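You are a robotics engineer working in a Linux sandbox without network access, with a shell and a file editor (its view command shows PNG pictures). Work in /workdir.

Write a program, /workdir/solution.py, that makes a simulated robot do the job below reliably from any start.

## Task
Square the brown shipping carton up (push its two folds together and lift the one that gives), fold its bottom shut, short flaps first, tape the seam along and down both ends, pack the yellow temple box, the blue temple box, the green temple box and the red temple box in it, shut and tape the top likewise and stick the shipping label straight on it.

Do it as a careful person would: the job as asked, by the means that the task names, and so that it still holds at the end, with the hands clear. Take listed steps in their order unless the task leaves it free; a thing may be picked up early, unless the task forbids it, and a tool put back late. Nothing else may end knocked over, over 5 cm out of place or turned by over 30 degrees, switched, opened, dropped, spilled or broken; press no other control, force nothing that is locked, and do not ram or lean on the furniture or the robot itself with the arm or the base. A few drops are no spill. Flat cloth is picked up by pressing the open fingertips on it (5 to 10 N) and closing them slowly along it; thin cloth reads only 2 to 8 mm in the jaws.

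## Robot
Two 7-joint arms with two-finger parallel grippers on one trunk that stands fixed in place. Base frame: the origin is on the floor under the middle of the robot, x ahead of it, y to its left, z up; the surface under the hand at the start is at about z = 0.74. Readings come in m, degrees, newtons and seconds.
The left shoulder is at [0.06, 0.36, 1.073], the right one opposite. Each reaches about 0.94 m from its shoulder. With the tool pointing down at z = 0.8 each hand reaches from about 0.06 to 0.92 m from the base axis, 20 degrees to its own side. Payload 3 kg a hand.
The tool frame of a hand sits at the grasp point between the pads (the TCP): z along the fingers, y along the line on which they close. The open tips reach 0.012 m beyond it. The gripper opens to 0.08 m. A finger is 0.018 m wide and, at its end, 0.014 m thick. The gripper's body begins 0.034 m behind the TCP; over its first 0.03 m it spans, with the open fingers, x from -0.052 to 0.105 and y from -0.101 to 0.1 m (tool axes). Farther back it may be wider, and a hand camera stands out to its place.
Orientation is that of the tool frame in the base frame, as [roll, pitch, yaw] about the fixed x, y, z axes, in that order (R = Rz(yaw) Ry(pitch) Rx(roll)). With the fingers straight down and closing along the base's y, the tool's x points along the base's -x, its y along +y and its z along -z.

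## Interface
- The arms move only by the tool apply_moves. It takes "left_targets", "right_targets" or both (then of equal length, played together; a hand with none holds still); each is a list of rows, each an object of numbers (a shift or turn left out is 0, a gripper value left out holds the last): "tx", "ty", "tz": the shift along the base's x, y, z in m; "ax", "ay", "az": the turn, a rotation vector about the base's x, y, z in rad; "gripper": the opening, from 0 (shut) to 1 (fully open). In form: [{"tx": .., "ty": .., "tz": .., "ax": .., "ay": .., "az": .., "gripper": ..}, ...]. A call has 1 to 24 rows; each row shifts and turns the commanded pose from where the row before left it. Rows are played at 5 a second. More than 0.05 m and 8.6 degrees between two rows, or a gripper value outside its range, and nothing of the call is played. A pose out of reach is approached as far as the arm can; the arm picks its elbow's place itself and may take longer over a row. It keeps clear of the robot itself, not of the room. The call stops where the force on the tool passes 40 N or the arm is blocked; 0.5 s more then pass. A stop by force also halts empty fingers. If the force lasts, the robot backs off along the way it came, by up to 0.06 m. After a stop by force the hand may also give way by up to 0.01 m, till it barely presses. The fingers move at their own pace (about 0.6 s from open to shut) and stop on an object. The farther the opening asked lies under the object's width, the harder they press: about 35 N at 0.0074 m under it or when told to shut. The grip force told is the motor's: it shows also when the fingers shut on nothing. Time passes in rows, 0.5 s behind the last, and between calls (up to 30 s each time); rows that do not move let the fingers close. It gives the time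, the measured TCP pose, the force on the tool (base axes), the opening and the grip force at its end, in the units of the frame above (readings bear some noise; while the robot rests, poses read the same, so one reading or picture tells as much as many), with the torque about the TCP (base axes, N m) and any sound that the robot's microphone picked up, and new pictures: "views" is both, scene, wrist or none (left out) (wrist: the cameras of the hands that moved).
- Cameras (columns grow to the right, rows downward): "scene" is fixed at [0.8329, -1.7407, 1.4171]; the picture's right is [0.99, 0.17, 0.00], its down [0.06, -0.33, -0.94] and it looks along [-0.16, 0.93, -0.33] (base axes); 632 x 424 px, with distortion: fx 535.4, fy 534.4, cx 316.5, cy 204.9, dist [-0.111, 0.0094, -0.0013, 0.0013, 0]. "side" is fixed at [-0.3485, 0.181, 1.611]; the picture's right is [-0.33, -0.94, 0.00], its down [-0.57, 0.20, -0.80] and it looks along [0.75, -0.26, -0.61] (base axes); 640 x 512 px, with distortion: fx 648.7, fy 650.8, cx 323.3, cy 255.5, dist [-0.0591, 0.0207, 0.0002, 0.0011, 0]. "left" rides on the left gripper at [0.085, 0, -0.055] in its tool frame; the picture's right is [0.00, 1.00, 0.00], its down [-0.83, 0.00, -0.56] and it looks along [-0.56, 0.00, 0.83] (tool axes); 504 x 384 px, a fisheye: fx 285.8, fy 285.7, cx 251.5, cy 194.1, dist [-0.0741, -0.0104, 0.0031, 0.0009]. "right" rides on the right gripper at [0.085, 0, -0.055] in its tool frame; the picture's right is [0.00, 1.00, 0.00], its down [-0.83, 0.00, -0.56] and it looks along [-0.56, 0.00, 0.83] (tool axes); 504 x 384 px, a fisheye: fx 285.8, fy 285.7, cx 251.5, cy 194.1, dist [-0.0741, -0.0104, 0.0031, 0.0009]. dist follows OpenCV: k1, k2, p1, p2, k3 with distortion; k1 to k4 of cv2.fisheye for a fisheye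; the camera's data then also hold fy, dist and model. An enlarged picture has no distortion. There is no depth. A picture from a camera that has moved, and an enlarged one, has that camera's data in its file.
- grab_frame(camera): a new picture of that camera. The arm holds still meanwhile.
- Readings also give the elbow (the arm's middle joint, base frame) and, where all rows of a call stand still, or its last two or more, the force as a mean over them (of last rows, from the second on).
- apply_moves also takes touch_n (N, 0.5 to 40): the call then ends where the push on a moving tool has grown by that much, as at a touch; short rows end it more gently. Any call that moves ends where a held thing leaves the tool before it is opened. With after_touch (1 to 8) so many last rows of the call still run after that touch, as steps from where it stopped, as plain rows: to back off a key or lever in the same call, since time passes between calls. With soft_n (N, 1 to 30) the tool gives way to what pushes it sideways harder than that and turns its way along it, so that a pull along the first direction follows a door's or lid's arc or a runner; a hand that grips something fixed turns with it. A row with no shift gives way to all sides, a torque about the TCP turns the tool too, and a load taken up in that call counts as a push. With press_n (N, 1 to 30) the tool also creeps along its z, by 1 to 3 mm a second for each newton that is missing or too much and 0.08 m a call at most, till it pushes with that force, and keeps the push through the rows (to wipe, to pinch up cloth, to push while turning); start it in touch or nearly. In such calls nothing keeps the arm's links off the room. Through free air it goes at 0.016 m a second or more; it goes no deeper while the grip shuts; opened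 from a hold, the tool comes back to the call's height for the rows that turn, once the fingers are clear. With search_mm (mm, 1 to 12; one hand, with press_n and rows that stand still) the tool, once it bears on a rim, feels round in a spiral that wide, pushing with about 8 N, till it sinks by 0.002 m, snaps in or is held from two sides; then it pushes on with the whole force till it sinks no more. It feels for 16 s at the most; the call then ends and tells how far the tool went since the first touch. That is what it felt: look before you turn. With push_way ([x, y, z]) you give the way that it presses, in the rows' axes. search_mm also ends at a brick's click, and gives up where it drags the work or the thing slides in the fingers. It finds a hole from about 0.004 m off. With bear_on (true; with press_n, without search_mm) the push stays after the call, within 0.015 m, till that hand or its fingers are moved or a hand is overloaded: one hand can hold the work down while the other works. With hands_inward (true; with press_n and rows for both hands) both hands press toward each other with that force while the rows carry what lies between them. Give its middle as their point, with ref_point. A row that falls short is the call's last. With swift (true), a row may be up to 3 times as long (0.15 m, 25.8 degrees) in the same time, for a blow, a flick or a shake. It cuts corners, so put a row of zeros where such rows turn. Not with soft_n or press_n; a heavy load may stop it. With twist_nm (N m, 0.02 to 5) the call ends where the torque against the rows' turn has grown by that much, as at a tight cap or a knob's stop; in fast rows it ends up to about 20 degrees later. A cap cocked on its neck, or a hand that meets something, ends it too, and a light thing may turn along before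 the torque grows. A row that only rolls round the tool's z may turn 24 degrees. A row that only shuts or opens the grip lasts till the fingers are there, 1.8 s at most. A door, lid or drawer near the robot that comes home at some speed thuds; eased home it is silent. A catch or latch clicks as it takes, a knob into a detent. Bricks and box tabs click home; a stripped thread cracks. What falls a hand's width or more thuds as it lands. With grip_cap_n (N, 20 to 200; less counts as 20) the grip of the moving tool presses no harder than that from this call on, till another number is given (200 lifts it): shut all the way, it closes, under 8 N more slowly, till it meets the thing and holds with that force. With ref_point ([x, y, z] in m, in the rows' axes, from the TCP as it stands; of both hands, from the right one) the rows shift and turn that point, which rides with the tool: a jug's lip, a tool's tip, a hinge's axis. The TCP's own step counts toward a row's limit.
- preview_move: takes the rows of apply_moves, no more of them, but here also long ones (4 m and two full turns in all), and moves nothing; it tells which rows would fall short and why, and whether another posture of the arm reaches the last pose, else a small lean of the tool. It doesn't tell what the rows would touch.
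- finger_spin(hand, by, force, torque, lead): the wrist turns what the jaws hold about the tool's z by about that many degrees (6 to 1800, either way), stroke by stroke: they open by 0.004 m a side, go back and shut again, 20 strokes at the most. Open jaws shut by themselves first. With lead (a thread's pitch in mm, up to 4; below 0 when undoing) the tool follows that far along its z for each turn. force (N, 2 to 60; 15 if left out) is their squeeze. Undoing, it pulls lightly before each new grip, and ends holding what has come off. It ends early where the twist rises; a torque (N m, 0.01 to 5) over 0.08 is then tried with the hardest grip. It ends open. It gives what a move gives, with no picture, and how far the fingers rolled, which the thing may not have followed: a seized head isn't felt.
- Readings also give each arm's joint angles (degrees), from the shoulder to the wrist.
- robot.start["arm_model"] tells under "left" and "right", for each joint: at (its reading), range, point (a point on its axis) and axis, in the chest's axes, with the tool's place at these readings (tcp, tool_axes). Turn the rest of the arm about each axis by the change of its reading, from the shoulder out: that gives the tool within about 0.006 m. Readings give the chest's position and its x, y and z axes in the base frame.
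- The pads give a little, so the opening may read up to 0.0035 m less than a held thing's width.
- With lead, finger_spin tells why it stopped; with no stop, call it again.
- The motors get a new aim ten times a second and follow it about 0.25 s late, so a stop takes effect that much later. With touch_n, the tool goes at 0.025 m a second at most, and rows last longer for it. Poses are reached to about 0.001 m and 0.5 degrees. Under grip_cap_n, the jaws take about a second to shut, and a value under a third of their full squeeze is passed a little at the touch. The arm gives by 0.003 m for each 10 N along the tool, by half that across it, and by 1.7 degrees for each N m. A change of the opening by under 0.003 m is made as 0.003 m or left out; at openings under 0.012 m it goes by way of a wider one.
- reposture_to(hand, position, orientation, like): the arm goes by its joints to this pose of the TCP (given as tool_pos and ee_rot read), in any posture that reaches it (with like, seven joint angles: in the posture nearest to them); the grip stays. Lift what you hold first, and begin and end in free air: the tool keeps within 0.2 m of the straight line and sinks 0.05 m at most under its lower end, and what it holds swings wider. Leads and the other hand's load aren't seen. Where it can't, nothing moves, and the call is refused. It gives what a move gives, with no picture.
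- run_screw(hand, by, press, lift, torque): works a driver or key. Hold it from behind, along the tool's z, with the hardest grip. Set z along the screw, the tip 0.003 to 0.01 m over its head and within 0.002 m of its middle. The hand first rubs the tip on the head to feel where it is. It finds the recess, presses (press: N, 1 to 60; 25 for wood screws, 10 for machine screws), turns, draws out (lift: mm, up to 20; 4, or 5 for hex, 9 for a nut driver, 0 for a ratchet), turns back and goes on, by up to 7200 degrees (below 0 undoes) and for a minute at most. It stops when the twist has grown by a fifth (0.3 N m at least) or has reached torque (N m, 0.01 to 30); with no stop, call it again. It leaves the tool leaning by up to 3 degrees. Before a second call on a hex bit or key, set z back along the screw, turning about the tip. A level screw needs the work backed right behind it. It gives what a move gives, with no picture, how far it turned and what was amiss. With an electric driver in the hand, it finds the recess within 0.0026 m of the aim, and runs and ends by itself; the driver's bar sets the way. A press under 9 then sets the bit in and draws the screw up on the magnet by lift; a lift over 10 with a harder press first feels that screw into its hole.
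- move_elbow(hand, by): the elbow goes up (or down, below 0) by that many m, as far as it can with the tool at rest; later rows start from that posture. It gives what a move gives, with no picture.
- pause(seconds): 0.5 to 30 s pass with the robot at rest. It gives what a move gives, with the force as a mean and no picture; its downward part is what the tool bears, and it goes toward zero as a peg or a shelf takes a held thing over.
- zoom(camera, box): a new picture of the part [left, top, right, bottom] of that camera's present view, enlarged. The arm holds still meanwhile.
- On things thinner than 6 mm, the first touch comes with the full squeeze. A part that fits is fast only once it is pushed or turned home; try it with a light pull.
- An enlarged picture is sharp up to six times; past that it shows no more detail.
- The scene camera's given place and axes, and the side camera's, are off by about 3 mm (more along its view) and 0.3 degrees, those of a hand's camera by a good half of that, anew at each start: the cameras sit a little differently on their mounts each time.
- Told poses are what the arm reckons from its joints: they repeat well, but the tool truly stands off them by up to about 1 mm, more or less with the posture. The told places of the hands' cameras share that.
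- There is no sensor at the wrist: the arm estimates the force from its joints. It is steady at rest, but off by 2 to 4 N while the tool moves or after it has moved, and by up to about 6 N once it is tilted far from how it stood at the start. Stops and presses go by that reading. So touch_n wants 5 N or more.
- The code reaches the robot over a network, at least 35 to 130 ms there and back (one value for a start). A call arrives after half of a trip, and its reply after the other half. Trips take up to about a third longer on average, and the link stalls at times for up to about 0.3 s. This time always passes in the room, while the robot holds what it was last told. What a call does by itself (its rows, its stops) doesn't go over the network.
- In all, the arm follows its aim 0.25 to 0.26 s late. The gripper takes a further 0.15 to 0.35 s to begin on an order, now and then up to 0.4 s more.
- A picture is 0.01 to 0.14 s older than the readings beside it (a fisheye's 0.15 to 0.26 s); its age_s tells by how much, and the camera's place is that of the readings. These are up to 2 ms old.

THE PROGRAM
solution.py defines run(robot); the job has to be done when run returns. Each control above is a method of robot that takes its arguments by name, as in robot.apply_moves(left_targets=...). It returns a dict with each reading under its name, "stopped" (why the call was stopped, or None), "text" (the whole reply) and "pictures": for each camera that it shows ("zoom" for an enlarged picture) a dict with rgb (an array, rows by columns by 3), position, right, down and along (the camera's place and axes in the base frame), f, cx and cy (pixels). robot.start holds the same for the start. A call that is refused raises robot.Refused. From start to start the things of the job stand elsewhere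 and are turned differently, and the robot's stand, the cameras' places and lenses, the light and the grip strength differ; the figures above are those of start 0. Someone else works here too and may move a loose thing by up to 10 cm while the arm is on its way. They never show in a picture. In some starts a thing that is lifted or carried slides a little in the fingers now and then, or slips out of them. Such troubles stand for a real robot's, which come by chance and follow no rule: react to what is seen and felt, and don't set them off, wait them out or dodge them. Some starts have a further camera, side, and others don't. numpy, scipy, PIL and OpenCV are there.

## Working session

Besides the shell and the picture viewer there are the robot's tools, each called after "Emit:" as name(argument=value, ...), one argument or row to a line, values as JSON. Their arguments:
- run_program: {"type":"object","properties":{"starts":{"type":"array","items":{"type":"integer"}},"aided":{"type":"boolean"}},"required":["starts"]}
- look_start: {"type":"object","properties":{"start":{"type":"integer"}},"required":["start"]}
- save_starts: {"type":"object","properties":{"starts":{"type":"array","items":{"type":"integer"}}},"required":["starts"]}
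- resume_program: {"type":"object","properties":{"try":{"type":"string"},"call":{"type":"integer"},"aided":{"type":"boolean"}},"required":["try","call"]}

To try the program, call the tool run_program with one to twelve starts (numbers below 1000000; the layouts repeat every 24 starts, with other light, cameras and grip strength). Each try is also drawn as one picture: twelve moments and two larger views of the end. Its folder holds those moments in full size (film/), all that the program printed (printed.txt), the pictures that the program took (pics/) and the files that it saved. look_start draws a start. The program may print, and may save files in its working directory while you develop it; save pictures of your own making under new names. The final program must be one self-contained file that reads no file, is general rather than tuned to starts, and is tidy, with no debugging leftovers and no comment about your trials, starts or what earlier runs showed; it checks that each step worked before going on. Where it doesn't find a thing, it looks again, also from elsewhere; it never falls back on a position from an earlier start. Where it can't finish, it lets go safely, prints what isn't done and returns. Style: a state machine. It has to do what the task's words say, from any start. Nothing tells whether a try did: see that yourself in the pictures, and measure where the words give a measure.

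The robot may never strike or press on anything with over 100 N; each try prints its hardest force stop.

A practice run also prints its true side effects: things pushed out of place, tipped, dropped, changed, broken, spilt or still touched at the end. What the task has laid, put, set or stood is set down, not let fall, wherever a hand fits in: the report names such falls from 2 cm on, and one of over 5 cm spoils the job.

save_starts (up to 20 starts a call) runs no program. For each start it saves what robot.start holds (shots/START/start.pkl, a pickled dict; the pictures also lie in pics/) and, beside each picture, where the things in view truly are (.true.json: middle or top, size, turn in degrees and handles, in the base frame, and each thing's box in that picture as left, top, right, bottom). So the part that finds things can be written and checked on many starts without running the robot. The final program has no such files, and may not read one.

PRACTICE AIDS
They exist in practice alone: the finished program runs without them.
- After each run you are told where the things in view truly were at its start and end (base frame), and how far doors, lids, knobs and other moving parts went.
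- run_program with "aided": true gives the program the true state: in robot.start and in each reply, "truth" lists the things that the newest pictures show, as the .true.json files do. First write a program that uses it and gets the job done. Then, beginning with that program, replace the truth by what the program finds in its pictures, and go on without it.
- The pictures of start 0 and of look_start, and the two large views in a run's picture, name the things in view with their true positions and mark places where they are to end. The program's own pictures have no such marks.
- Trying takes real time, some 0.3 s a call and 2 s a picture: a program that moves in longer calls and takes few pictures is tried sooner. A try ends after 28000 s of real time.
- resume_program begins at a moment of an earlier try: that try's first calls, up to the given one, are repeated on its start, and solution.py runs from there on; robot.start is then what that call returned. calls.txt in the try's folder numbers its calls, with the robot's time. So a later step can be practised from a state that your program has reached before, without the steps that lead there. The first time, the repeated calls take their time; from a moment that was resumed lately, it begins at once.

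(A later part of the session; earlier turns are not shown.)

Emit:
run_program(
  starts=[228,229,230,231,232,233,234,235,236,237,238,239],
)

```text
start 228: the program ran to its end; ended at 1054 s after 503 calls; force stops 0; side effects: none; picture: runs/116_start228/film.png
truly, at the start (base frame, m): brown shipping carton middle [0.628, -0.2, 0.742], turned -34.0 degrees; yellow temple box middle [0.456, -0.097, 0.757], turned 40.0 degrees; brown shipping carton inside top [0.604, -0.237, 0.828], turned -34.0 degrees; blue temple box middle [0.365, -0.044, 0.757], turned -12.0 degrees; green temple box middle [0.564, -0.006, 0.757], turned 57.0 degrees; red temple box middle [0.488, 0.042, 0.757], turned 48.0 degrees; shipping label middle [0.618, 0.144, 0.815], turned -30.0 degrees; label feeder middle [0.631, 0.166, 0.777], turned -30.0 degrees; brown shipping carton left bottom flap middle [0.549, -0.255, 0.749], turned to 0.0 degrees (shut 90.0, open 0.0); brown shipping carton front bottom flap middle [0.576, -0.278, 0.742], turned to 0.0 degrees (shut 90.0, open 0.0); brown shipping carton back bottom flap middle [0.717, -0.372, 0.752], turned to 0.0 degrees (shut 90.0, open 0.0); brown shipping carton left wall middle [0.599, -0.18, 0.749], turned to 2.0 degrees (shut 90.0, open 0.0); brown shipping carton right bottom flap middle [0.749, -0.389, 0.745], turned to -0.0 degrees (shut 90.0, open 0.0); brown shipping carton back wall middle [0.77, -0.294, 0.752], turned to 178.0 degrees (shut 90.0, open 0.0); brown shipping carton left top flap middle [0.649, -0.106, 0.749], turned to 0.0 degrees (shut 90.0, open 0.0); brown shipping carton right wall middle [0.799, -0.314, 0.745], turned to 2.0 degrees (shut 90.0, open 0.0)
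truly, at the end (base frame, m): brown shipping carton middle [0.697, -0.182, 0.792], turned -60.0 degrees; yellow temple box middle [0.588, -0.138, 0.764], turned 35.0 degrees; brown shipping carton inside top [0.622, -0.225, 0.748], turned -60.0 degrees; blue temple box middle [0.682, -0.304, 0.764], turned -151.0 degrees; green temple box middle [0.664, -0.266, 0.764], turned 29.0 degrees; red temple box middle [0.631, -0.208, 0.762], turned 30.0 degrees; shipping label middle [0.671, -0.222, 0.845], turned 31.0 degrees; brown shipping carton back top flap middle [0.587, -0.251, 0.843], turned to 90.0 degrees (shut 90.0, open 0.0); brown shipping carton right top flap middle [0.661, -0.297, 0.839], turned to 89.9 degrees (shut 90.0, open 0.0); brown shipping carton back wall middle [0.549, -0.273, 0.792], turned to 91.9 degrees (shut 90.0, open 0.0); brown shipping carton right wall middle [0.683, -0.333, 0.792], turned to 88.1 degrees (shut 90.0, open 0.0); brown shipping carton front top flap middle [0.66, -0.204, 0.843], turned to 90.2 degrees (shut 90.0, open 0.0)
truly, parts that move: brown shipping carton left bottom flap turns from 90 (shut) to 0 (open) degrees: 0 at the start, 0 to 129.3 on the way, 89.7 at the end; brown shipping carton front bottom flap turns from 90 (shut) to 0 (open) degrees: 0 at the start, -1.5 to 90.3 on the way, 90 at the end; brown shipping carton back bottom flap turns from 90 (shut) to 0 (open) degrees: 0 at the start, -5.6 to 90.3 on the way, 90 at the end; brown shipping carton left wall turns from 90 (shut) to 0 (open) degrees: 2 at the start, 2 to 135 on the way, 88.1 at the end; brown shipping carton right bottom flap turns from 90 (shut) to 0 (open) degrees: -0 at the start, -0 to 131.8 on the way, 89.7 at the end; brown shipping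 carton back wall turns from 90 (shut) to 0 (open) degrees: 178 at the start, 45 to 178 on the way, 91.9 at the end; brown shipping carton left top flap turns from 90 (shut) to 0 (open) degrees: 0 at the start, -0.6 to 132.5 on the way, 89.9 at the end; brown shipping carton right wall turns from 90 (shut) to 0 (open) degrees: 2 at the start, 2 to 135 on the way, 88.1 at the end
The carton is packed, taped and labelled.

start 229: the program ran to its end; ended at 1159 s after 556 calls; force stops 0; side effects: none; picture: runs/116_start229/film.png
truly, at the start (base frame, m): brown shipping carton middle [0.574, -0.239, 0.742], turned -45.0 degrees; yellow temple box middle [0.404, -0.193, 0.757], turned 51.0 degrees; brown shipping carton inside top [0.543, -0.271, 0.828], turned -45.0 degrees; blue temple box middle [0.284, -0.128, 0.757], turned 143.0 degrees; green temple box middle [0.493, -0.059, 0.757], turned 46.0 degrees; red temple box middle [0.436, -0.002, 0.757], turned 43.0 degrees; shipping label middle [0.564, 0.069, 0.815], turned -45.0 degrees; label feeder middle [0.582, 0.087, 0.777], turned -45.0 degrees; brown shipping carton front bottom flap middle [0.508, -0.305, 0.742], turned to 0.0 degrees (shut 90.0, open 0.0); brown shipping carton left bottom flap middle [0.486, -0.278, 0.749], turned to 0.0 degrees (shut 90.0, open 0.0); brown shipping carton back bottom flap middle [0.628, -0.425, 0.752], turned to 0.0 degrees (shut 90.0, open 0.0); brown shipping carton left wall middle [0.549, -0.214, 0.749], turned to 2.0 degrees (shut 90.0, open 0.0); brown shipping carton left top flap middle [0.613, -0.151, 0.749], turned to 0.0 degrees (shut 90.0, open 0.0); brown shipping carton right bottom flap middle [0.656, -0.448, 0.745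], turned to -0.0 degrees (shut 90.0, open 0.0); brown shipping carton back wall middle [0.694, -0.359, 0.752], turned to 178.0 degrees (shut 90.0, open 0.0); brown shipping carton front top flap middle [0.641, -0.173, 0.742], turned to 0.0 degrees (shut 90.0, open 0.0)
truly, at the end (base frame, m): brown shipping carton middle [0.628, -0.247, 0.792], turned -60.0 degrees; yellow temple box middle [0.514, -0.207, 0.764], turned 37.0 degrees; brown shipping carton inside top [0.553, -0.29, 0.748], turned -60.0 degrees; blue temple box middle [0.609, -0.369, 0.764], turned 27.0 degrees; green temple box middle [0.539, -0.241, 0.764], turned -143.0 degrees; red temple box middle [0.573, -0.3, 0.762], turned 31.0 degrees; shipping label middle [0.601, -0.285, 0.845], turned 31.0 degrees; brown shipping carton right top flap middle [0.592, -0.362, 0.839], turned to 89.9 degrees (shut 90.0, open 0.0); brown shipping carton back top flap middle [0.518, -0.318, 0.843], turned to 90.0 degrees (shut 90.0, open 0.0); brown shipping carton right wall middle [0.615, -0.399, 0.792], turned to 87.7 degrees (shut 90.0, open 0.0); brown shipping carton back wall middle [0.481, -0.339, 0.792], turned to 92.3 degrees (shut 90.0, open 0.0); brown shipping carton front top flap middle [0.59, -0.268, 0.843], turned to 90.2 degrees (shut 90.0, open 0.0); brown shipping carton left top flap middle [0.516, -0.224, 0.839], turned to 89.9 degrees (shut 90.0, open 0.0); brown shipping carton right bottom flap middle [0.592, -0.362, 0.745], turned to 89.7 degrees (shut 90.0, open 0.0); brown shipping carton back bottom flap middle [0.518, -0.318, 0.742], turned to 90.0 degrees (shut 90.0, open 0.0)
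truly, parts that move: brown shipping carton front bottom flap turns from 90 (shut) to 0 (open) degrees: 0 at the start, -1.5 to 90.3 on the way, 90 at the end; brown shipping carton left bottom flap turns from 90 (shut) to 0 (open) degrees: 0 at the start, 0 to 128.9 on the way, 89.7 at the end; brown shipping carton back bottom flap turns from 90 (shut) to 0 (open) degrees: 0 at the start, -5.8 to 90.3 on the way, 90 at the end; brown shipping carton left wall turns from 90 (shut) to 0 (open) degrees: 2 at the start, 2 to 132.1 on the way, 87.7 at the end; brown shipping carton left top flap turns from 90 (shut) to 0 (open) degrees: 0 at the start, -0.7 to 131.4 on the way, 89.9 at the end; brown shipping carton right bottom flap turns from 90 (shut) to 0 (open) degrees: -0 at the start, -0.3 to 130.8 on the way, 89.7 at the end; brown shipping carton back wall turns from 90 (shut) to 0 (open) degrees: 178 at the start, 47.9 to 178 on the way, 92.3 at the end; brown shipping carton front top flap turns from 90 (shut) to 0 (open) degrees: 0 at the start, -6.3 to 90.3 on the way, 90.2 at the end
The carton is packed, taped and labelled.

start 230: the program ran to its end; ended at 1319 s after 632 calls; force stops 0; side effects: none; picture: runs/116_start230/film.png
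truly, at the start (base frame, m): brown shipping carton middle [0.645, -0.168, 0.742], turned -45.0 degrees; yellow temple box middle [0.457, -0.094, 0.757], turned 47.0 degrees; brown shipping carton inside top [0.613, -0.2, 0.828], turned -45.0 degrees; blue temple box middle [0.401, -0.038, 0.757], turned 43.0 degrees; green temple box middle [0.564, 0.012, 0.757], turned 46.0 degrees; red temple box middle [0.496, 0.114, 0.757], turned -112.0 degrees; shipping label middle [0.634, 0.139, 0.815], turned -45.0 degrees; label feeder middle [0.653, 0.158, 0.777], turned -45.0 degrees; brown shipping carton left bottom flap middle [0.556, -0.207, 0.749], turned to 0.0 degrees (shut 90.0, open 0.0); brown shipping carton front bottom flap middle [0.578, -0.235, 0.742], turned to 0.0 degrees (shut 90.0, open 0.0); brown shipping carton left wall middle [0.62, -0.144, 0.749], turned to 2.0 degrees (shut 90.0, open 0.0); brown shipping carton back bottom flap middle [0.699, -0.355, 0.752], turned to 0.0 degrees (shut 90.0, open 0.0); brown shipping carton left top flap middle [0.684, -0.08, 0.749], turned to 0.0 degrees (shut 90.0, open 0.0); brown shipping carton back wall middle [0.765, -0.289, 0.752], turned to 178.0 degrees (shut 90.0, open 0.0); brown shipping carton front top flap middle [0.711, -0.102, 0.742], turned to 0.0 degrees (shut 90.0, open 0.0); brown shipping carton right bottom flap middle [0.726, -0.377, 0.745], turned to -0.0 degrees (shut 90.0, open 0.0)
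truly, at the end (base frame, m): brown shipping carton middle [0.696, -0.179, 0.792], turned -60.0 degrees; yellow temple box middle [0.58, -0.139, 0.764], turned 35.0 degrees; brown shipping carton inside top [0.621, -0.223, 0.748], turned -60.0 degrees; blue temple box middle [0.673, -0.302, 0.764], turned 26.0 degrees; green temple box middle [0.606, -0.172, 0.764], turned 35.0 degrees; red temple box middle [0.642, -0.229, 0.762], turned -149.0 degrees; shipping label middle [0.668, -0.215, 0.845], turned 30.0 degrees; brown shipping carton back top flap middle [0.587, -0.251, 0.843], turned to 90.0 degrees (shut 90.0, open 0.0); brown shipping carton right top flap middle [0.661, -0.294, 0.839], turned to 89.9 degrees (shut 90.0, open 0.0); brown shipping carton back wall middle [0.549, -0.272, 0.792], turned to 92.3 degrees (shut 90.0, open 0.0); brown shipping carton right wall middle [0.684, -0.331, 0.792], turned to 87.7 degrees (shut 90.0, open 0.0); brown shipping carton front top flap middle [0.658, -0.201, 0.843], turned to 90.1 degrees (shut 90.0, open 0.0)
truly, parts that move: brown shipping carton left bottom flap turns from 90 (shut) to 0 (open) degrees: 0 at the start, 0 to 127.8 on the way, 89.7 at the end; brown shipping carton front bottom flap turns from 90 (shut) to 0 (open) degrees: 0 at the start, -1.4 to 90.3 on the way, 90 at the end; brown shipping carton left wall turns from 90 (shut) to 0 (open) degrees: 2 at the start, 2 to 131.8 on the way, 87.7 at the end; brown shipping carton back bottom flap turns from 90 (shut) to 0 (open) degrees: 0 at the start, -5.4 to 90.3 on the way, 90 at the end; brown shipping carton left top flap turns from 90 (shut) to 0 (open) degrees: 0 at the start, -0.9 to 131.4 on the way, 89.9 at the end; brown shipping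 carton back wall turns from 90 (shut) to 0 (open) degrees: 178 at the start, 48.2 to 178 on the way, 92.3 at the end; brown shipping carton front top flap turns from 90 (shut) to 0 (open) degrees: 0 at the start, -6.4 to 90.3 on the way, 90.1 at the end; brown shipping carton right bottom flap turns from 90 (shut) to 0 (open) degrees: -0 at the start, -0 to 128.8 on the way, 89.7 at the end
pick_box: the red box keeps moving
pick_box: the red box keeps moving
pick_box: the red box keeps moving
pick_box: the red box keeps moving
pick_box: the red box keeps moving
pick_box: the red box keeps moving
The carton is packed, taped and labelled.

start 231: the program ran to its end; ended at 1077 s after 527 calls; force stops 0; side effects: none; picture: runs/116_start231/film.png
truly, at the start (base frame, m): brown shipping carton middle [0.645, -0.168, 0.742], turned -45.0 degrees; yellow temple box middle [0.457, -0.094, 0.757], turned 47.0 degrees; brown shipping carton inside top [0.613, -0.2, 0.828], turned -45.0 degrees; blue temple box middle [0.368, -0.05, 0.757], turned 135.0 degrees; green temple box middle [0.554, 0.098, 0.757], turned 149.0 degrees; red temple box middle [0.46, 0.03, 0.757], turned -136.0 degrees; shipping label middle [0.634, 0.139, 0.815], turned -45.0 degrees; label feeder middle [0.653, 0.158, 0.777], turned -45.0 degrees; brown shipping carton left bottom flap middle [0.556, -0.207, 0.749], turned to 0.0 degrees (shut 90.0, open 0.0); brown shipping carton front bottom flap middle [0.578, -0.235, 0.742], turned to 0.0 degrees (shut 90.0, open 0.0); brown shipping carton left wall middle [0.62, -0.144, 0.749], turned to 2.0 degrees (shut 90.0, open 0.0); brown shipping carton back bottom flap middle [0.699, -0.355, 0.752], turned to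 0.0 degrees (shut 90.0, open 0.0); brown shipping carton back wall middle [0.765, -0.289, 0.752], turned to 178.0 degrees (shut 90.0, open 0.0); brown shipping carton right bottom flap middle [0.726, -0.377, 0.745], turned to -0.0 degrees (shut 90.0, open 0.0); brown shipping carton left top flap middle [0.684, -0.08, 0.749], turned to 0.0 degrees (shut 90.0, open 0.0); brown shipping carton right wall middle [0.79, -0.314, 0.745], turned to 2.0 degrees (shut 90.0, open 0.0)
truly, at the end (base frame, m): brown shipping carton middle [0.695, -0.18, 0.792], turned -60.0 degrees; yellow temple box middle [0.583, -0.135, 0.764], turned 33.0 degrees; brown shipping carton inside top [0.621, -0.224, 0.748], turned -60.0 degrees; blue temple box middle [0.677, -0.29, 0.764], turned 29.0 degrees; green temple box middle [0.607, -0.169, 0.764], turned -147.0 degrees; red temple box middle [0.642, -0.227, 0.76], turned -149.0 degrees; shipping label middle [0.668, -0.216, 0.845], turned 31.0 degrees; brown shipping carton back top flap middle [0.586, -0.252, 0.843], turned to 90.0 degrees (shut 90.0, open 0.0); brown shipping carton right top flap middle [0.661, -0.295, 0.839], turned to 89.9 degrees (shut 90.0, open 0.0); brown shipping carton back wall middle [0.549, -0.273, 0.792], turned to 92.1 degrees (shut 90.0, open 0.0); brown shipping carton right wall middle [0.684, -0.332, 0.792], turned to 87.9 degrees (shut 90.0, open 0.0); brown shipping carton front top flap middle [0.658, -0.202, 0.843], turned to 90.1 degrees (shut 90.0, open 0.0); brown shipping carton left top flap middle [0.583, -0.158, 0.839], turned to 89.9 degrees (shut 90.0, open 0.0)
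truly, parts that move: brown shipping carton left bottom flap turns from 90 (shut) to 0 (open) degrees: 0 at the start, 0 to 131.5 on the way, 89.7 at the end; brown shipping carton front bottom flap turns from 90 (shut) to 0 (open) degrees: 0 at the start, -1.4 to 90.3 on the way, 90 at the end; brown shipping carton left wall turns from 90 (shut) to 0 (open) degrees: 2 at the start, 2 to 131.9 on the way, 87.9 at the end; brown shipping carton back bottom flap turns from 90 (shut) to 0 (open) degrees: 0 at the start, -5.1 to 90.3 on the way, 90 at the end; brown shipping carton back wall turns from 90 (shut) to 0 (open) degrees: 178 at the start, 48.1 to 178 on the way, 92.1 at the end; brown shipping carton right bottom flap turns from 90 (shut) to 0 (open) degrees: -0 at the start, -0.4 to 132 on the way, 89.7 at the end; brown shipping carton left top flap turns from 90 (shut) to 0 (open) degrees: 0 at the start, -0.7 to 131.4 on the way, 89.9 at the end; brown shipping carton right wall turns from 90 (shut) to 0 (open) degrees: 2 at the start, 2 to 131.9 on the way, 87.9 at the end
pick_box: stopped in row 4 (right hand): the held thing left the tool; the commanded pose is now the measured one
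The carton is packed, taped and labelled.

start 232: the program ran to its end; ended at 1085 s after 515 calls; force stops 0; side effects: none; picture: runs/116_start232/film.png
truly, at the start (base frame, m): brown shipping carton middle [0.645, -0.168, 0.742], turned -45.0 degrees; yellow temple box middle [0.457, -0.094, 0.757], turned 47.0 degrees; brown shipping carton inside top [0.613, -0.2, 0.828], turned -45.0 degrees; blue temple box middle [0.4, -0.014, 0.757], turned 126.0 degrees; green temple box middle [0.564, 0.012, 0.757], turned 46.0 degrees; red temple box middle [0.507, 0.068, 0.757], turned 43.0 degrees; shipping label middle [0.634, 0.139, 0.815], turned -45.0 degrees; brown shipping carton left bottom flap middle [0.556, -0.207, 0.749], turned to 0.0 degrees (shut 90.0, open 0.0); label feeder middle [0.653, 0.158, 0.777], turned -45.0 degrees; brown shipping carton front bottom flap middle [0.578, -0.235, 0.742], turned to 0.0 degrees (shut 90.0, open 0.0); brown shipping carton left wall middle [0.62, -0.144, 0.749], turned to 2.0 degrees (shut 90.0, open 0.0); brown shipping carton back bottom flap middle [0.699, -0.355, 0.752], turned to 0.0 degrees (shut 90.0, open 0.0); brown shipping carton left top flap middle [0.684, -0.08, 0.749], turned to 0.0 degrees (shut 90.0, open 0.0); brown shipping carton front top flap middle [0.711, -0.102, 0.742], turned to 0.0 degrees (shut 90.0, open 0.0); brown shipping carton back wall middle [0.765, -0.289, 0.752], turned to 178.0 degrees (shut 90.0, open 0.0); brown shipping carton right bottom flap middle [0.726, -0.377, 0.745], turned to -0.0 degrees (shut 90.0, open 0.0)
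truly, at the end (base frame, m): brown shipping carton middle [0.696, -0.18, 0.792], turned -59.0 degrees; yellow temple box middle [0.583, -0.139, 0.764], turned -144.0 degrees; brown shipping carton inside top [0.622, -0.224, 0.748], turned -59.0 degrees; blue temple box middle [0.684, -0.301, 0.764], turned 29.0 degrees; green temple box middle [0.609, -0.172, 0.764], turned -144.0 degrees; red temple box middle [0.647, -0.232, 0.762], turned 33.0 degrees; shipping label middle [0.667, -0.22, 0.845], turned 31.0 degrees; brown shipping carton back top flap middle [0.587, -0.252, 0.843], turned to 90.0 degrees (shut 90.0, open 0.0); brown shipping carton right top flap middle [0.662, -0.295, 0.839], turned to 89.8 degrees (shut 90.0, open 0.0); brown shipping carton back wall middle [0.55, -0.274, 0.792], turned to 92.1 degrees (shut 90.0, open 0.0); brown shipping carton right wall middle [0.686, -0.331, 0.792], turned to 87.9 degrees (shut 90.0, open 0.0); brown shipping carton front top flap middle [0.659, -0.202, 0.843], turned to 90.1 degrees (shut 90.0, open 0.0)
truly, parts that move: brown shipping carton left bottom flap turns from 90 (shut) to 0 (open) degrees: 0 at the start, 0 to 131.8 on the way, 89.7 at the end; brown shipping carton front bottom flap turns from 90 (shut) to 0 (open) degrees: 0 at the start, -1.5 to 90.3 on the way, 90 at the end; brown shipping carton left wall turns from 90 (shut) to 0 (open) degrees: 2 at the start, 2 to 131.6 on the way, 87.9 at the end; brown shipping carton back bottom flap turns from 90 (shut) to 0 (open) degrees: 0 at the start, -5.2 to 90.3 on the way, 90 at the end; brown shipping carton left top flap turns from 90 (shut) to 0 (open) degrees: 0 at the start, -0.5 to 131.5 on the way, 89.8 at the end; brown shipping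 carton front top flap turns from 90 (shut) to 0 (open) degrees: 0 at the start, -4.7 to 90.3 on the way, 90.1 at the end; brown shipping carton back wall turns from 90 (shut) to 0 (open) degrees: 178 at the start, 48.4 to 178 on the way, 92.1 at the end; brown shipping carton right bottom flap turns from 90 (shut) to 0 (open) degrees: -0 at the start, -0.1 to 130.2 on the way, 89.7 at the end
The carton is packed, taped and labelled.

start 233: the program ran to its end; ended at 1050 s after 502 calls; force stops 0; side effects: none; picture: runs/116_start233/film.png
truly, at the start (base frame, m): brown shipping carton middle [0.645, -0.168, 0.742], turned -45.0 degrees; yellow temple box middle [0.457, -0.094, 0.757], turned 47.0 degrees; brown shipping carton inside top [0.613, -0.2, 0.828], turned -45.0 degrees; blue temple box middle [0.401, -0.037, 0.757], turned 43.0 degrees; green temple box middle [0.564, 0.012, 0.757], turned 46.0 degrees; red temple box middle [0.468, 0.083, 0.757], turned -145.0 degrees; shipping label middle [0.634, 0.139, 0.815], turned -45.0 degrees; label feeder middle [0.653, 0.158, 0.777], turned -45.0 degrees; brown shipping carton front bottom flap middle [0.579, -0.235, 0.742], turned to 0.0 degrees (shut 90.0, open 0.0); brown shipping carton left bottom flap middle [0.556, -0.207, 0.749], turned to 0.0 degrees (shut 90.0, open 0.0); brown shipping carton back bottom flap middle [0.699, -0.355, 0.752], turned to 0.0 degrees (shut 90.0, open 0.0); brown shipping carton right bottom flap middle [0.726, -0.377, 0.745], turned to -0.0 degrees (shut 90.0, open 0.0); brown shipping carton left wall middle [0.62, -0.143, 0.749], turned to 2.0 degrees (shut 90.0, open 0.0); brown shipping carton back wall middle [0.765, -0.288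, 0.752], turned to 178.0 degrees (shut 90.0, open 0.0); brown shipping carton right wall middle [0.79, -0.313, 0.745], turned to 2.0 degrees (shut 90.0, open 0.0); brown shipping carton left top flap middle [0.684, -0.08, 0.749], turned to 0.0 degrees (shut 90.0, open 0.0)
truly, at the end (base frame, m): brown shipping carton middle [0.696, -0.18, 0.792], turned -60.0 degrees; yellow temple box middle [0.587, -0.132, 0.764], turned -147.0 degrees; brown shipping carton inside top [0.621, -0.224, 0.748], turned -60.0 degrees; blue temple box middle [0.677, -0.301, 0.764], turned 26.0 degrees; green temple box middle [0.608, -0.169, 0.764], turned 33.0 degrees; red temple box middle [0.642, -0.228, 0.762], turned -149.0 degrees; shipping label middle [0.668, -0.221, 0.845], turned 30.0 degrees; brown shipping carton back top flap middle [0.586, -0.25, 0.843], turned to 90.0 degrees (shut 90.0, open 0.0); brown shipping carton right top flap middle [0.661, -0.294, 0.839], turned to 89.9 degrees (shut 90.0, open 0.0); brown shipping carton back wall middle [0.549, -0.272, 0.792], turned to 91.8 degrees (shut 90.0, open 0.0); brown shipping carton right wall middle [0.684, -0.331, 0.792], turned to 88.2 degrees (shut 90.0, open 0.0); brown shipping carton front top flap middle [0.659, -0.202, 0.843], turned to 90.2 degrees (shut 90.0, open 0.0)
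truly, parts that move: brown shipping carton front bottom flap turns from 90 (shut) to 0 (open) degrees: 0 at the start, -1.5 to 90.3 on the way, 90 at the end; brown shipping carton left bottom flap turns from 90 (shut) to 0 (open) degrees: 0 at the start, -0.3 to 131.4 on the way, 89.7 at the end; brown shipping carton back bottom flap turns from 90 (shut) to 0 (open) degrees: 0 at the start, -5.1 to 90.3 on the way, 90 at the end; brown shipping carton right bottom flap turns from 90 (shut) to 0 (open) degrees: -0 at the start, -0.3 to 131.1 on the way, 89.7 at the end; brown shipping carton left wall turns from 90 (shut) to 0 (open) degrees: 2 at the start, 2 to 132 on the way, 88.2 at the end; brown shipping carton back wall turns from 90 (shut) to 0 (open) degrees: 178 at the start, 48 to 178 on the way, 91.8 at the end; brown shipping carton right wall turns from 90 (shut) to 0 (open) degrees: 2 at the start, 2 to 132 on the way, 88.2 at the end; brown shipping carton left top flap turns from 90 (shut) to 0 (open) degrees: 0 at the start, -0.6 to 131.4 on the way, 89.9 at the end
The carton is packed, taped and labelled.

start 234: the program ran to its end; ended at 1075 s after 519 calls; force stops 0; side effects: none; picture: runs/116_start234/film.png
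truly, at the start (base frame, m): brown shipping carton middle [0.645, -0.168, 0.742], turned -45.0 degrees; yellow temple box middle [0.449, -0.107, 0.757], turned 76.0 degrees; brown shipping carton inside top [0.613, -0.2, 0.828], turned -45.0 degrees; blue temple box middle [0.401, -0.038, 0.757], turned 43.0 degrees; green temple box middle [0.583, 0.025, 0.757], turned 37.0 degrees; red temple box middle [0.465, 0.081, 0.757], turned 47.0 degrees; shipping label middle [0.634, 0.139, 0.815], turned -45.0 degrees; label feeder middle [0.653, 0.158, 0.777], turned -45.0 degrees; brown shipping carton front bottom flap middle [0.578, -0.235, 0.742], turned to 0.0 degrees (shut 90.0, open 0.0); brown shipping carton left bottom flap middle [0.556, -0.207, 0.749], turned to 0.0 degrees (shut 90.0, open 0.0); brown shipping carton back bottom flap middle [0.699, -0.355, 0.752], turned to 0.0 degrees (shut 90.0, open 0.0); brown shipping carton left wall middle [0.62, -0.144, 0.749], turned to 2.0 degrees (shut 90.0, open 0.0); brown shipping carton back wall middle [0.765, -0.289, 0.752], turned to 178.0 degrees (shut 90.0, open 0.0); brown shipping carton right bottom flap middle [0.726, -0.377, 0.745], turned to -0.0 degrees (shut 90.0, open 0.0); brown shipping carton front top flap middle [0.711, -0.102, 0.742], turned to 0.0 degrees (shut 90.0, open 0.0); brown shipping carton left top flap middle [0.684, -0.08, 0.749], turned to 0.0 degrees (shut 90.0, open 0.0)
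truly, at the end (base frame, m): brown shipping carton middle [0.696, -0.179, 0.792], turned -59.0 degrees; yellow temple box middle [0.579, -0.136, 0.764], turned 33.0 degrees; brown shipping carton inside top [0.621, -0.223, 0.748], turned -59.0 degrees; blue temple box middle [0.681, -0.293, 0.764], turned 29.0 degrees; green temple box middle [0.622, -0.193, 0.763], turned -147.0 degrees; red temple box middle [0.648, -0.237, 0.763], turned 33.0 degrees; shipping label middle [0.671, -0.218, 0.845], turned 31.0 degrees; brown shipping carton back top flap middle [0.587, -0.251, 0.843], turned to 90.0 degrees (shut 90.0, open 0.0); brown shipping carton right top flap middle [0.661, -0.294, 0.839], turned to 89.9 degrees (shut 90.0, open 0.0); brown shipping carton back wall middle [0.55, -0.273, 0.792], turned to 92.3 degrees (shut 90.0, open 0.0); brown shipping carton right wall middle [0.685, -0.33, 0.792], turned to 87.7 degrees (shut 90.0, open 0.0); brown shipping carton front top flap middle [0.658, -0.201, 0.843], turned to 90.2 degrees (shut 90.0, open 0.0)
truly, parts that move: brown shipping carton front bottom flap turns from 90 (shut) to 0 (open) degrees: 0 at the start, -1.5 to 90.3 on the way, 90 at the end; brown shipping carton left bottom flap turns from 90 (shut) to 0 (open) degrees: 0 at the start, -0.8 to 130.7 on the way, 89.7 at the end; brown shipping carton back bottom flap turns from 90 (shut) to 0 (open) degrees: 0 at the start, -5.3 to 90.3 on the way, 90 at the end; brown shipping carton left wall turns from 90 (shut) to 0 (open) degrees: 2 at the start, 2 to 132.6 on the way, 87.7 at the end; brown shipping carton back wall turns from 90 (shut) to 0 (open) degrees: 178 at the start, 47.4 to 178 on the way, 92.3 at the end; brown shipping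 carton right bottom flap turns from 90 (shut) to 0 (open) degrees: -0 at the start, -0.8 to 129.9 on the way, 89.7 at the end; brown shipping carton front top flap turns from 90 (shut) to 0 (open) degrees: 0 at the start, -4.3 to 90.3 on the way, 90.2 at the end; brown shipping carton left top flap turns from 90 (shut) to 0 (open) degrees: 0 at the start, -0.5 to 133.7 on the way, 89.9 at the end
pick_box: a finger meets something at the blue box
The carton is packed, taped and labelled.

start 235: the program ran to its end; ended at 1047 s after 515 calls; force stops 0; side effects: none; picture: runs/116_start235/film.png
truly, at the start (base frame, m): brown shipping carton middle [0.645, -0.168, 0.742], turned -45.0 degrees; yellow temple box middle [0.457, -0.094, 0.757], turned 47.0 degrees; brown shipping carton inside top [0.613, -0.2, 0.828], turned -45.0 degrees; blue temple box middle [0.366, -0.04, 0.757], turned -133.0 degrees; green temple box middle [0.564, 0.012, 0.757], turned 46.0 degrees; red temple box middle [0.477, 0.099, 0.757], turned -122.0 degrees; shipping label middle [0.634, 0.139, 0.815], turned -45.0 degrees; label feeder middle [0.653, 0.158, 0.777], turned -45.0 degrees; brown shipping carton back bottom flap middle [0.699, -0.355, 0.752], turned to 0.0 degrees (shut 90.0, open 0.0); brown shipping carton front bottom flap middle [0.578, -0.235, 0.742], turned to 0.0 degrees (shut 90.0, open 0.0); brown shipping carton left bottom flap middle [0.556, -0.207, 0.749], turned to 0.0 degrees (shut 90.0, open 0.0); brown shipping carton right bottom flap middle [0.726, -0.377, 0.745], turned to -0.0 degrees (shut 90.0, open 0.0); brown shipping carton back wall middle [0.765, -0.289, 0.752], turned to 178.0 degrees (shut 90.0, open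 0.0); brown shipping carton left wall middle [0.62, -0.144, 0.749], turned to 2.0 degrees (shut 90.0, open 0.0); brown shipping carton right wall middle [0.79, -0.314, 0.745], turned to 2.0 degrees (shut 90.0, open 0.0); brown shipping carton back top flap middle [0.831, -0.222, 0.752], turned to 0.0 degrees (shut 90.0, open 0.0)
truly, at the end (base frame, m): brown shipping carton middle [0.694, -0.181, 0.792], turned -60.0 degrees; yellow temple box middle [0.586, -0.139, 0.764], turned 34.0 degrees; brown shipping carton inside top [0.619, -0.225, 0.748], turned -60.0 degrees; blue temple box middle [0.685, -0.303, 0.764], turned -148.0 degrees; green temple box middle [0.664, -0.264, 0.764], turned 29.0 degrees; red temple box middle [0.631, -0.207, 0.762], turned -150.0 degrees; shipping label middle [0.666, -0.218, 0.845], turned 30.0 degrees; brown shipping carton back top flap middle [0.585, -0.252, 0.843], turned to 90.0 degrees (shut 90.0, open 0.0); brown shipping carton right top flap middle [0.66, -0.296, 0.839], turned to 89.9 degrees (shut 90.0, open 0.0); brown shipping carton back wall middle [0.548, -0.274, 0.792], turned to 92.0 degrees (shut 90.0, open 0.0); brown shipping carton right wall middle [0.683, -0.332, 0.792], turned to 88.0 degrees (shut 90.0, open 0.0); brown shipping carton front top flap middle [0.657, -0.203, 0.843], turned to 90.2 degrees (shut 90.0, open 0.0); brown shipping carton left top flap middle [0.582, -0.159, 0.839], turned to 89.9 degrees (shut 90.0, open 0.0)
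truly, parts that move: brown shipping carton back bottom flap turns from 90 (shut) to 0 (open) degrees: 0 at the start, -5.6 to 90.3 on the way, 90 at the end; brown shipping carton front bottom flap turns from 90 (shut) to 0 (open) degrees: 0 at the start, -1.5 to 90.3 on the way, 90 at the end; brown shipping carton left bottom flap turns from 90 (shut) to 0 (open) degrees: 0 at the start, 0 to 131 on the way, 89.7 at the end; brown shipping carton right bottom flap turns from 90 (shut) to 0 (open) degrees: -0 at the start, -0.1 to 132.2 on the way, 89.7 at the end; brown shipping carton back wall turns from 90 (shut) to 0 (open) degrees: 178 at the start, 48.3 to 178 on the way, 92 at the end; brown shipping carton left wall turns from 90 (shut) to 0 (open) degrees: 2 at the start, 2 to 131.7 on the way, 88 at the end; brown shipping carton right wall turns from 90 (shut) to 0 (open) degrees: 2 at the start, 2 to 131.7 on the way, 88 at the end; brown shipping carton back top flap turns from 90 (shut) to 0 (open) degrees: 0 at the start, -0.2 to 90.3 on the way, 90 at the end
pick_box: the blue box is not in the jaws
The carton is packed, taped and labelled.

start 236: the program ran to its end; ended at 1072 s after 533 calls; force stops 0; side effects: none; picture: runs/116_start236/film.png
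truly, at the start (base frame, m): brown shipping carton middle [0.624, -0.3, 0.742], turned -30.0 degrees; yellow temple box middle [0.453, -0.145, 0.757], turned -146.0 degrees; brown shipping carton inside top [0.602, -0.339, 0.828], turned -30.0 degrees; blue temple box middle [0.495, 0.017, 0.757], turned 143.0 degrees; green temple box middle [0.58, -0.048, 0.757], turned 44.0 degrees; red temple box middle [0.378, -0.081, 0.757], turned -138.0 degrees; shipping label middle [0.618, 0.087, 0.815], turned -30.0 degrees; label feeder middle [0.63, 0.11, 0.777], turned -30.0 degrees; brown shipping carton left bottom flap middle [0.549, -0.361, 0.749], turned to 0.0 degrees (shut 90.0, open 0.0); brown shipping carton front bottom flap middle [0.578, -0.382, 0.742], turned to 0.0 degrees (shut 90.0, open 0.0); brown shipping carton left wall middle [0.594, -0.283, 0.749], turned to 2.0 degrees (shut 90.0, open 0.0); brown shipping carton left top flap middle [0.639, -0.205, 0.749], turned to 0.0 degrees (shut 90.0, open 0.0); carton leaflet middle [0.853, -0.114, 0.888], turned -49.0 degrees; brown shipping carton front top flap middle [0.671, -0.219, 0.742], turned to 0.0 degrees (shut 90.0, open 0.0); brown shipping carton back bottom flap middle [0.725, -0.466, 0.752], turned to 0.0 degrees (shut 90.0, open 0.0); brown shipping carton back wall middle [0.772, -0.385, 0.752], turned to 178.0 degrees (shut 90.0, open 0.0)
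truly, at the end (base frame, m): brown shipping carton middle [0.661, -0.216, 0.792], turned -60.0 degrees; yellow temple box middle [0.547, -0.173, 0.764], turned -146.0 degrees; brown shipping carton inside top [0.586, -0.26, 0.748], turned -60.0 degrees; blue temple box middle [0.646, -0.334, 0.764], turned -152.0 degrees; green temple box middle [0.573, -0.206, 0.764], turned 34.0 degrees; red temple box middle [0.61, -0.269, 0.762], turned -148.0 degrees; shipping label middle [0.632, -0.253, 0.845], turned 30.0 degrees; brown shipping carton right top flap middle [0.626, -0.33, 0.839], turned to 89.9 degrees (shut 90.0, open 0.0); brown shipping carton back top flap middle [0.551, -0.286, 0.843], turned to 90.0 degrees (shut 90.0, open 0.0); brown shipping carton back wall middle [0.514, -0.308, 0.792], turned to 91.6 degrees (shut 90.0, open 0.0); brown shipping carton right wall middle [0.649, -0.367, 0.792], turned to 88.4 degrees (shut 90.0, open 0.0); brown shipping carton front top flap middle [0.624, -0.238, 0.843], turned to 90.2 degrees (shut 90.0, open 0.0); brown shipping carton left top flap middle [0.548, -0.193, 0.839], turned to 89.9 degrees (shut 90.0, open 0.0); brown shipping carton back bottom flap middle [0.551, -0.286, 0.742], turned to 90.0 degrees (shut 90.0, open 0.0)
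truly, parts that move: brown shipping carton left bottom flap turns from 90 (shut) to 0 (open) degrees: 0 at the start, -0.4 to 129.7 on the way, 89.7 at the end; brown shipping carton front bottom flap turns from 90 (shut) to 0 (open) degrees: 0 at the start, -1.5 to 90.3 on the way, 90 at the end; brown shipping carton left wall turns from 90 (shut) to 0 (open) degrees: 2 at the start, 2 to 131.9 on the way, 88.4 at the end; brown shipping carton left top flap turns from 90 (shut) to 0 (open) degrees: 0 at the start, -0.2 to 131.4 on the way, 89.9 at the end; brown shipping carton front top flap turns from 90 (shut) to 0 (open) degrees: 0 at the start, -5.2 to 90.4 on the way, 90.2 at the end; brown shipping carton back bottom flap turns from 90 (shut) to 0 (open) degrees: 0 at the start, -5.1 to 90.3 on the way, 90 at the end; brown shipping carton back wall turns from 90 (shut) to 0 (open) degrees: 178 at the start, 48.1 to 178 on the way, 91.6 at the end; brown shipping carton right wall turns from 90 (shut) to 0 (open) degrees: 2 at the start, 2 to 131.9 on the way, 88.4 at the end
pick_box: stopped in row 4 (right hand): the held thing left the tool; the commanded pose is now the measured one
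The carton is packed, taped and labelled.

start 237: the program ran to its end; ended at 1166 s after 566 calls; force stops 0; side effects: none; picture: runs/116_start237/film.png
truly, at the start (base frame, m): brown shipping carton middle [0.645, -0.168, 0.742], turned -45.0 degrees; yellow temple box middle [0.457, -0.094, 0.757], turned 47.0 degrees; brown shipping carton inside top [0.613, -0.2, 0.828], turned -45.0 degrees; blue temple box middle [0.395, -0.018, 0.757], turned 134.0 degrees; green temple box middle [0.572, -0.018, 0.757], turned 58.0 degrees; red temple box middle [0.47, 0.049, 0.757], turned -51.0 degrees; shipping label middle [0.634, 0.139, 0.815], turned -45.0 degrees; label feeder middle [0.653, 0.158, 0.777], turned -45.0 degrees; brown shipping carton left bottom flap middle [0.556, -0.207, 0.749], turned to 0.0 degrees (shut 90.0, open 0.0); brown shipping carton front bottom flap middle [0.579, -0.235, 0.742], turned to 0.0 degrees (shut 90.0, open 0.0); brown shipping carton left wall middle [0.62, -0.143, 0.749], turned to 2.0 degrees (shut 90.0, open 0.0); brown shipping carton back bottom flap middle [0.699, -0.355, 0.752], turned to 0.0 degrees (shut 90.0, open 0.0); brown shipping carton left top flap middle [0.684, -0.08, 0.749], turned to 0.0 degrees (shut 90.0, open 0.0); brown shipping carton back wall middle [0.765, -0.288, 0.752], turned to 178.0 degrees (shut 90.0, open 0.0); brown shipping carton front top flap middle [0.711, -0.102, 0.742], turned to 0.0 degrees (shut 90.0, open 0.0); brown shipping carton right bottom flap middle [0.726, -0.377, 0.745], turned to -0.0 degrees (shut 90.0, open 0.0)
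truly, at the end (base frame, m): brown shipping carton middle [0.693, -0.179, 0.792], turned -59.0 degrees; yellow temple box middle [0.581, -0.14, 0.764], turned -141.0 degrees; brown shipping carton inside top [0.619, -0.224, 0.748], turned -59.0 degrees; blue temple box middle [0.682, -0.3, 0.764], turned -150.0 degrees; green temple box middle [0.661, -0.264, 0.764], turned 30.0 degrees; red temple box middle [0.626, -0.205, 0.762], turned -147.0 degrees; shipping label middle [0.664, -0.218, 0.845], turned 31.0 degrees; brown shipping carton back top flap middle [0.584, -0.251, 0.843], turned to 90.0 degrees (shut 90.0, open 0.0); brown shipping carton right top flap middle [0.66, -0.294, 0.839], turned to 89.9 degrees (shut 90.0, open 0.0); brown shipping carton back wall middle [0.547, -0.273, 0.792], turned to 91.9 degrees (shut 90.0, open 0.0); brown shipping carton right wall middle [0.683, -0.33, 0.792], turned to 88.1 degrees (shut 90.0, open 0.0); brown shipping carton front top flap middle [0.656, -0.201, 0.843], turned to 90.1 degrees (shut 90.0, open 0.0); brown shipping carton left top flap middle [0.58, -0.158, 0.839], turned to 89.9 degrees (shut 90.0, open 0.0)
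truly, parts that move: brown shipping carton left bottom flap turns from 90 (shut) to 0 (open) degrees: 0 at the start, 0 to 130.5 on the way, 89.7 at the end; brown shipping carton front bottom flap turns from 90 (shut) to 0 (open) degrees: 0 at the start, -1.5 to 90.3 on the way, 90 at the end; brown shipping carton left wall turns from 90 (shut) to 0 (open) degrees: 2 at the start, 2 to 130.9 on the way, 88.1 at the end; brown shipping carton back bottom flap turns from 90 (shut) to 0 (open) degrees: 0 at the start, -4.7 to 90.3 on the way, 90 at the end; brown shipping carton left top flap turns from 90 (shut) to 0 (open) degrees: 0 at the start, -0.6 to 131.8 on the way, 89.9 at the end; brown shipping carton back wall turns from 90 (shut) to 0 (open) degrees: 178 at the start, 49.1 to 178 on the way, 91.9 at the end; brown shipping carton front top flap turns from 90 (shut) to 0 (open) degrees: 0 at the start, -3.9 to 90.4 on the way, 90.1 at the end; brown shipping carton right bottom flap turns from 90 (shut) to 0 (open) degrees: -0 at the start, -0 to 129.1 on the way, 89.7 at the end
place_box: stopped in row 8 (right hand): the held thing left the tool; the commanded pose is now the measured one
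place_box: stopped in row 6 (right hand): the held thing left the tool; the commanded pose is now the measured one
fold_long_flaps: a long flap is not down
The carton is packed, taped and labelled.

start 238: the program ran to its end; ended at 1218 s after 601 calls; force stops 0; side effects: none; picture: runs/116_start238/film.png
truly, at the start (base frame, m): brown shipping carton middle [0.603, -0.212, 0.742], turned -47.0 degrees; yellow temple box middle [0.454, -0.101, 0.757], turned 38.0 degrees; brown shipping carton inside top [0.571, -0.242, 0.828], turned -47.0 degrees; blue temple box middle [0.399, -0.018, 0.757], turned 40.0 degrees; green temple box middle [0.547, 0.002, 0.757], turned -154.0 degrees; red temple box middle [0.52, 0.086, 0.757], turned -131.0 degrees; shipping label middle [0.638, 0.157, 0.815], turned -31.0 degrees; label feeder middle [0.651, 0.179, 0.777], turned -31.0 degrees; brown shipping carton left bottom flap middle [0.514, -0.248, 0.749], turned to 0.0 degrees (shut 90.0, open 0.0); brown shipping carton front bottom flap middle [0.535, -0.276, 0.742], turned to 0.0 degrees (shut 90.0, open 0.0); brown shipping carton left wall middle [0.579, -0.186, 0.749], turned to 2.0 degrees (shut 90.0, open 0.0); brown shipping carton back bottom flap middle [0.652, -0.4, 0.752], turned to 0.0 degrees (shut 90.0, open 0.0); brown shipping carton back wall middle [0.72, -0.335, 0.752], turned to 178.0 degrees (shut 90.0, open 0.0); brown shipping carton left top flap middle [0.644, -0.124, 0.749], turned to 0.0 degrees (shut 90.0, open 0.0); brown shipping carton front top flap middle [0.671, -0.147, 0.742], turned to 0.0 degrees (shut 90.0, open 0.0); brown shipping carton right bottom flap middle [0.679, -0.422, 0.745], turned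 to -0.0 degrees (shut 90.0, open 0.0)
truly, at the end (base frame, m): brown shipping carton middle [0.693, -0.182, 0.792], turned -59.0 degrees; yellow temple box middle [0.581, -0.141, 0.764], turned 37.0 degrees; brown shipping carton inside top [0.618, -0.227, 0.748], turned -59.0 degrees; blue temple box middle [0.682, -0.303, 0.764], turned 30.0 degrees; green temple box middle [0.605, -0.176, 0.764], turned -143.0 degrees; red temple box middle [0.643, -0.235, 0.762], turned 33.0 degrees; shipping label middle [0.666, -0.22, 0.845], turned 32.0 degrees; brown shipping carton back top flap middle [0.584, -0.255, 0.843], turned to 90.0 degrees (shut 90.0, open 0.0); brown shipping carton right top flap middle [0.659, -0.298, 0.839], turned to 89.9 degrees (shut 90.0, open 0.0); brown shipping carton back wall middle [0.547, -0.277, 0.792], turned to 92.3 degrees (shut 90.0, open 0.0); brown shipping carton right wall middle [0.683, -0.334, 0.792], turned to 87.7 degrees (shut 90.0, open 0.0); brown shipping carton front top flap middle [0.656, -0.204, 0.843], turned to 90.2 degrees (shut 90.0, open 0.0); brown shipping carton left top flap middle [0.581, -0.161, 0.839], turned to 89.9 degrees (shut 90.0, open 0.0)
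truly, parts that move: brown shipping carton left bottom flap turns from 90 (shut) to 0 (open) degrees: 0 at the start, -0.3 to 133.5 on the way, 89.7 at the end; brown shipping carton front bottom flap turns from 90 (shut) to 0 (open) degrees: 0 at the start, -1.5 to 90.3 on the way, 90 at the end; brown shipping carton left wall turns from 90 (shut) to 0 (open) degrees: 2 at the start, 2 to 132.5 on the way, 87.7 at the end; brown shipping carton back bottom flap turns from 90 (shut) to 0 (open) degrees: 0 at the start, -5 to 90.3 on the way, 90 at the end; brown shipping carton back wall turns from 90 (shut) to 0 (open) degrees: 178 at the start, 47.4 to 178 on the way, 92.3 at the end; brown shipping carton left top flap turns from 90 (shut) to 0 (open) degrees: 0 at the start, -0.6 to 131.5 on the way, 89.9 at the end; brown shipping carton front top flap turns from 90 (shut) to 0 (open) degrees: 0 at the start, -5.9 to 90.3 on the way, 90.2 at the end; brown shipping carton right bottom flap turns from 90 (shut) to 0 (open) degrees: -0 at the start, -0.9 to 129.1 on the way, 89.7 at the end
tape_seam: the roller finds no firm board
tape_seam: the roller finds no firm board
The carton is packed, taped and labelled.

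start 239: the program ran to its end; ended at 1052 s after 516 calls; force stops 0; side effects: none; picture: runs/116_start239/film.png
truly, at the start (base frame, m): brown shipping carton middle [0.563, -0.256, 0.742], turned -31.0 degrees; yellow temple box middle [0.42, -0.16, 0.757], turned 46.0 degrees; brown shipping carton inside top [0.54, -0.294, 0.828], turned -31.0 degrees; blue temple box middle [0.346, -0.053, 0.757], turned 41.0 degrees; green temple box middle [0.529, -0.051, 0.757], turned 49.0 degrees; red temple box middle [0.47, 0.061, 0.757], turned -21.0 degrees; shipping label middle [0.571, 0.098, 0.815], turned -46.0 degrees; brown shipping carton left bottom flap middle [0.487, -0.315, 0.749], turned to 0.0 degrees (shut 90.0, open 0.0); brown shipping carton front bottom flap middle [0.515, -0.336, 0.742], turned to 0.0 degrees (shut 90.0, open 0.0); brown shipping carton left wall middle [0.533, -0.238, 0.749], turned to 2.0 degrees (shut 90.0, open 0.0); brown shipping carton back bottom flap middle [0.66, -0.424, 0.752], turned to 0.0 degrees (shut 90.0, open 0.0); brown shipping carton right bottom flap middle [0.692, -0.439, 0.745], turned to -0.0 degrees (shut 90.0, open 0.0); brown shipping carton back wall middle [0.709, -0.344, 0.752], turned to 178.0 degrees (shut 90.0, open 0.0); brown shipping carton left top flap middle [0.58, -0.161, 0.749], turned to 0.0 degrees (shut 90.0, open 0.0); label feeder middle [0.59, 0.116, 0.777], turned -46.0 degrees; brown shipping carton right wall middle [0.739, -0.363, 0.745], turned to 2.0 degrees (shut 90.0, open 0.0)
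truly, at the end (base frame, m): brown shipping carton middle [0.657, -0.217, 0.792], turned -58.0 degrees; yellow temple box middle [0.545, -0.179, 0.764], turned 39.0 degrees; brown shipping carton inside top [0.584, -0.263, 0.748], turned -58.0 degrees; blue temple box middle [0.649, -0.338, 0.764], turned 31.0 degrees; green temple box middle [0.627, -0.302, 0.764], turned 31.0 degrees; red temple box middle [0.593, -0.246, 0.762], turned 32.0 degrees; shipping label middle [0.633, -0.258, 0.845], turned 34.0 degrees; brown shipping carton right top flap middle [0.625, -0.333, 0.839], turned to 89.9 degrees (shut 90.0, open 0.0); brown shipping carton back top flap middle [0.55, -0.291, 0.843], turned to 90.0 degrees (shut 90.0, open 0.0); brown shipping carton back wall middle [0.513, -0.314, 0.792], turned to 92.2 degrees (shut 90.0, open 0.0); brown shipping carton right wall middle [0.649, -0.369, 0.792], turned to 87.8 degrees (shut 90.0, open 0.0); brown shipping carton front top flap middle [0.621, -0.24, 0.843], turned to 90.2 degrees (shut 90.0, open 0.0); brown shipping carton left top flap middle [0.545, -0.198, 0.839], turned to 89.9 degrees (shut 90.0, open 0.0); brown shipping carton right bottom flap middle [0.625, -0.333, 0.745], turned to 89.7 degrees (shut 90.0, open 0.0); brown shipping carton back bottom flap middle [0.55, -0.291, 0.742], turned to 90.0 degrees (shut 90.0, open 0.0)
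truly, parts that move: brown shipping carton left bottom flap turns from 90 (shut) to 0 (open) degrees: 0 at the start, -0.2 to 130.1 on the way, 89.7 at the end; brown shipping carton front bottom flap turns from 90 (shut) to 0 (open) degrees: 0 at the start, -1.5 to 90.3 on the way, 90 at the end; brown shipping carton left wall turns from 90 (shut) to 0 (open) degrees: 2 at the start, 2 to 128.5 on the way, 87.8 at the end; brown shipping carton back bottom flap turns from 90 (shut) to 0 (open) degrees: 0 at the start, -5.4 to 90.3 on the way, 90 at the end; brown shipping carton right bottom flap turns from 90 (shut) to 0 (open) degrees: -0 at the start, -0.3 to 130.6 on the way, 89.7 at the end; brown shipping carton back wall turns from 90 (shut) to 0 (open) degrees: 178 at the start, 51.5 to 178 on the way, 92.2 at the end; brown shipping carton left top flap turns from 90 (shut) to 0 (open) degrees: 0 at the start, -0.7 to 131.3 on the way, 89.9 at the end; brown shipping carton right wall turns from 90 (shut) to 0 (open) degrees: 2 at the start, 2 to 128.5 on the way, 87.8 at the end
The carton is packed, taped and labelled.
```

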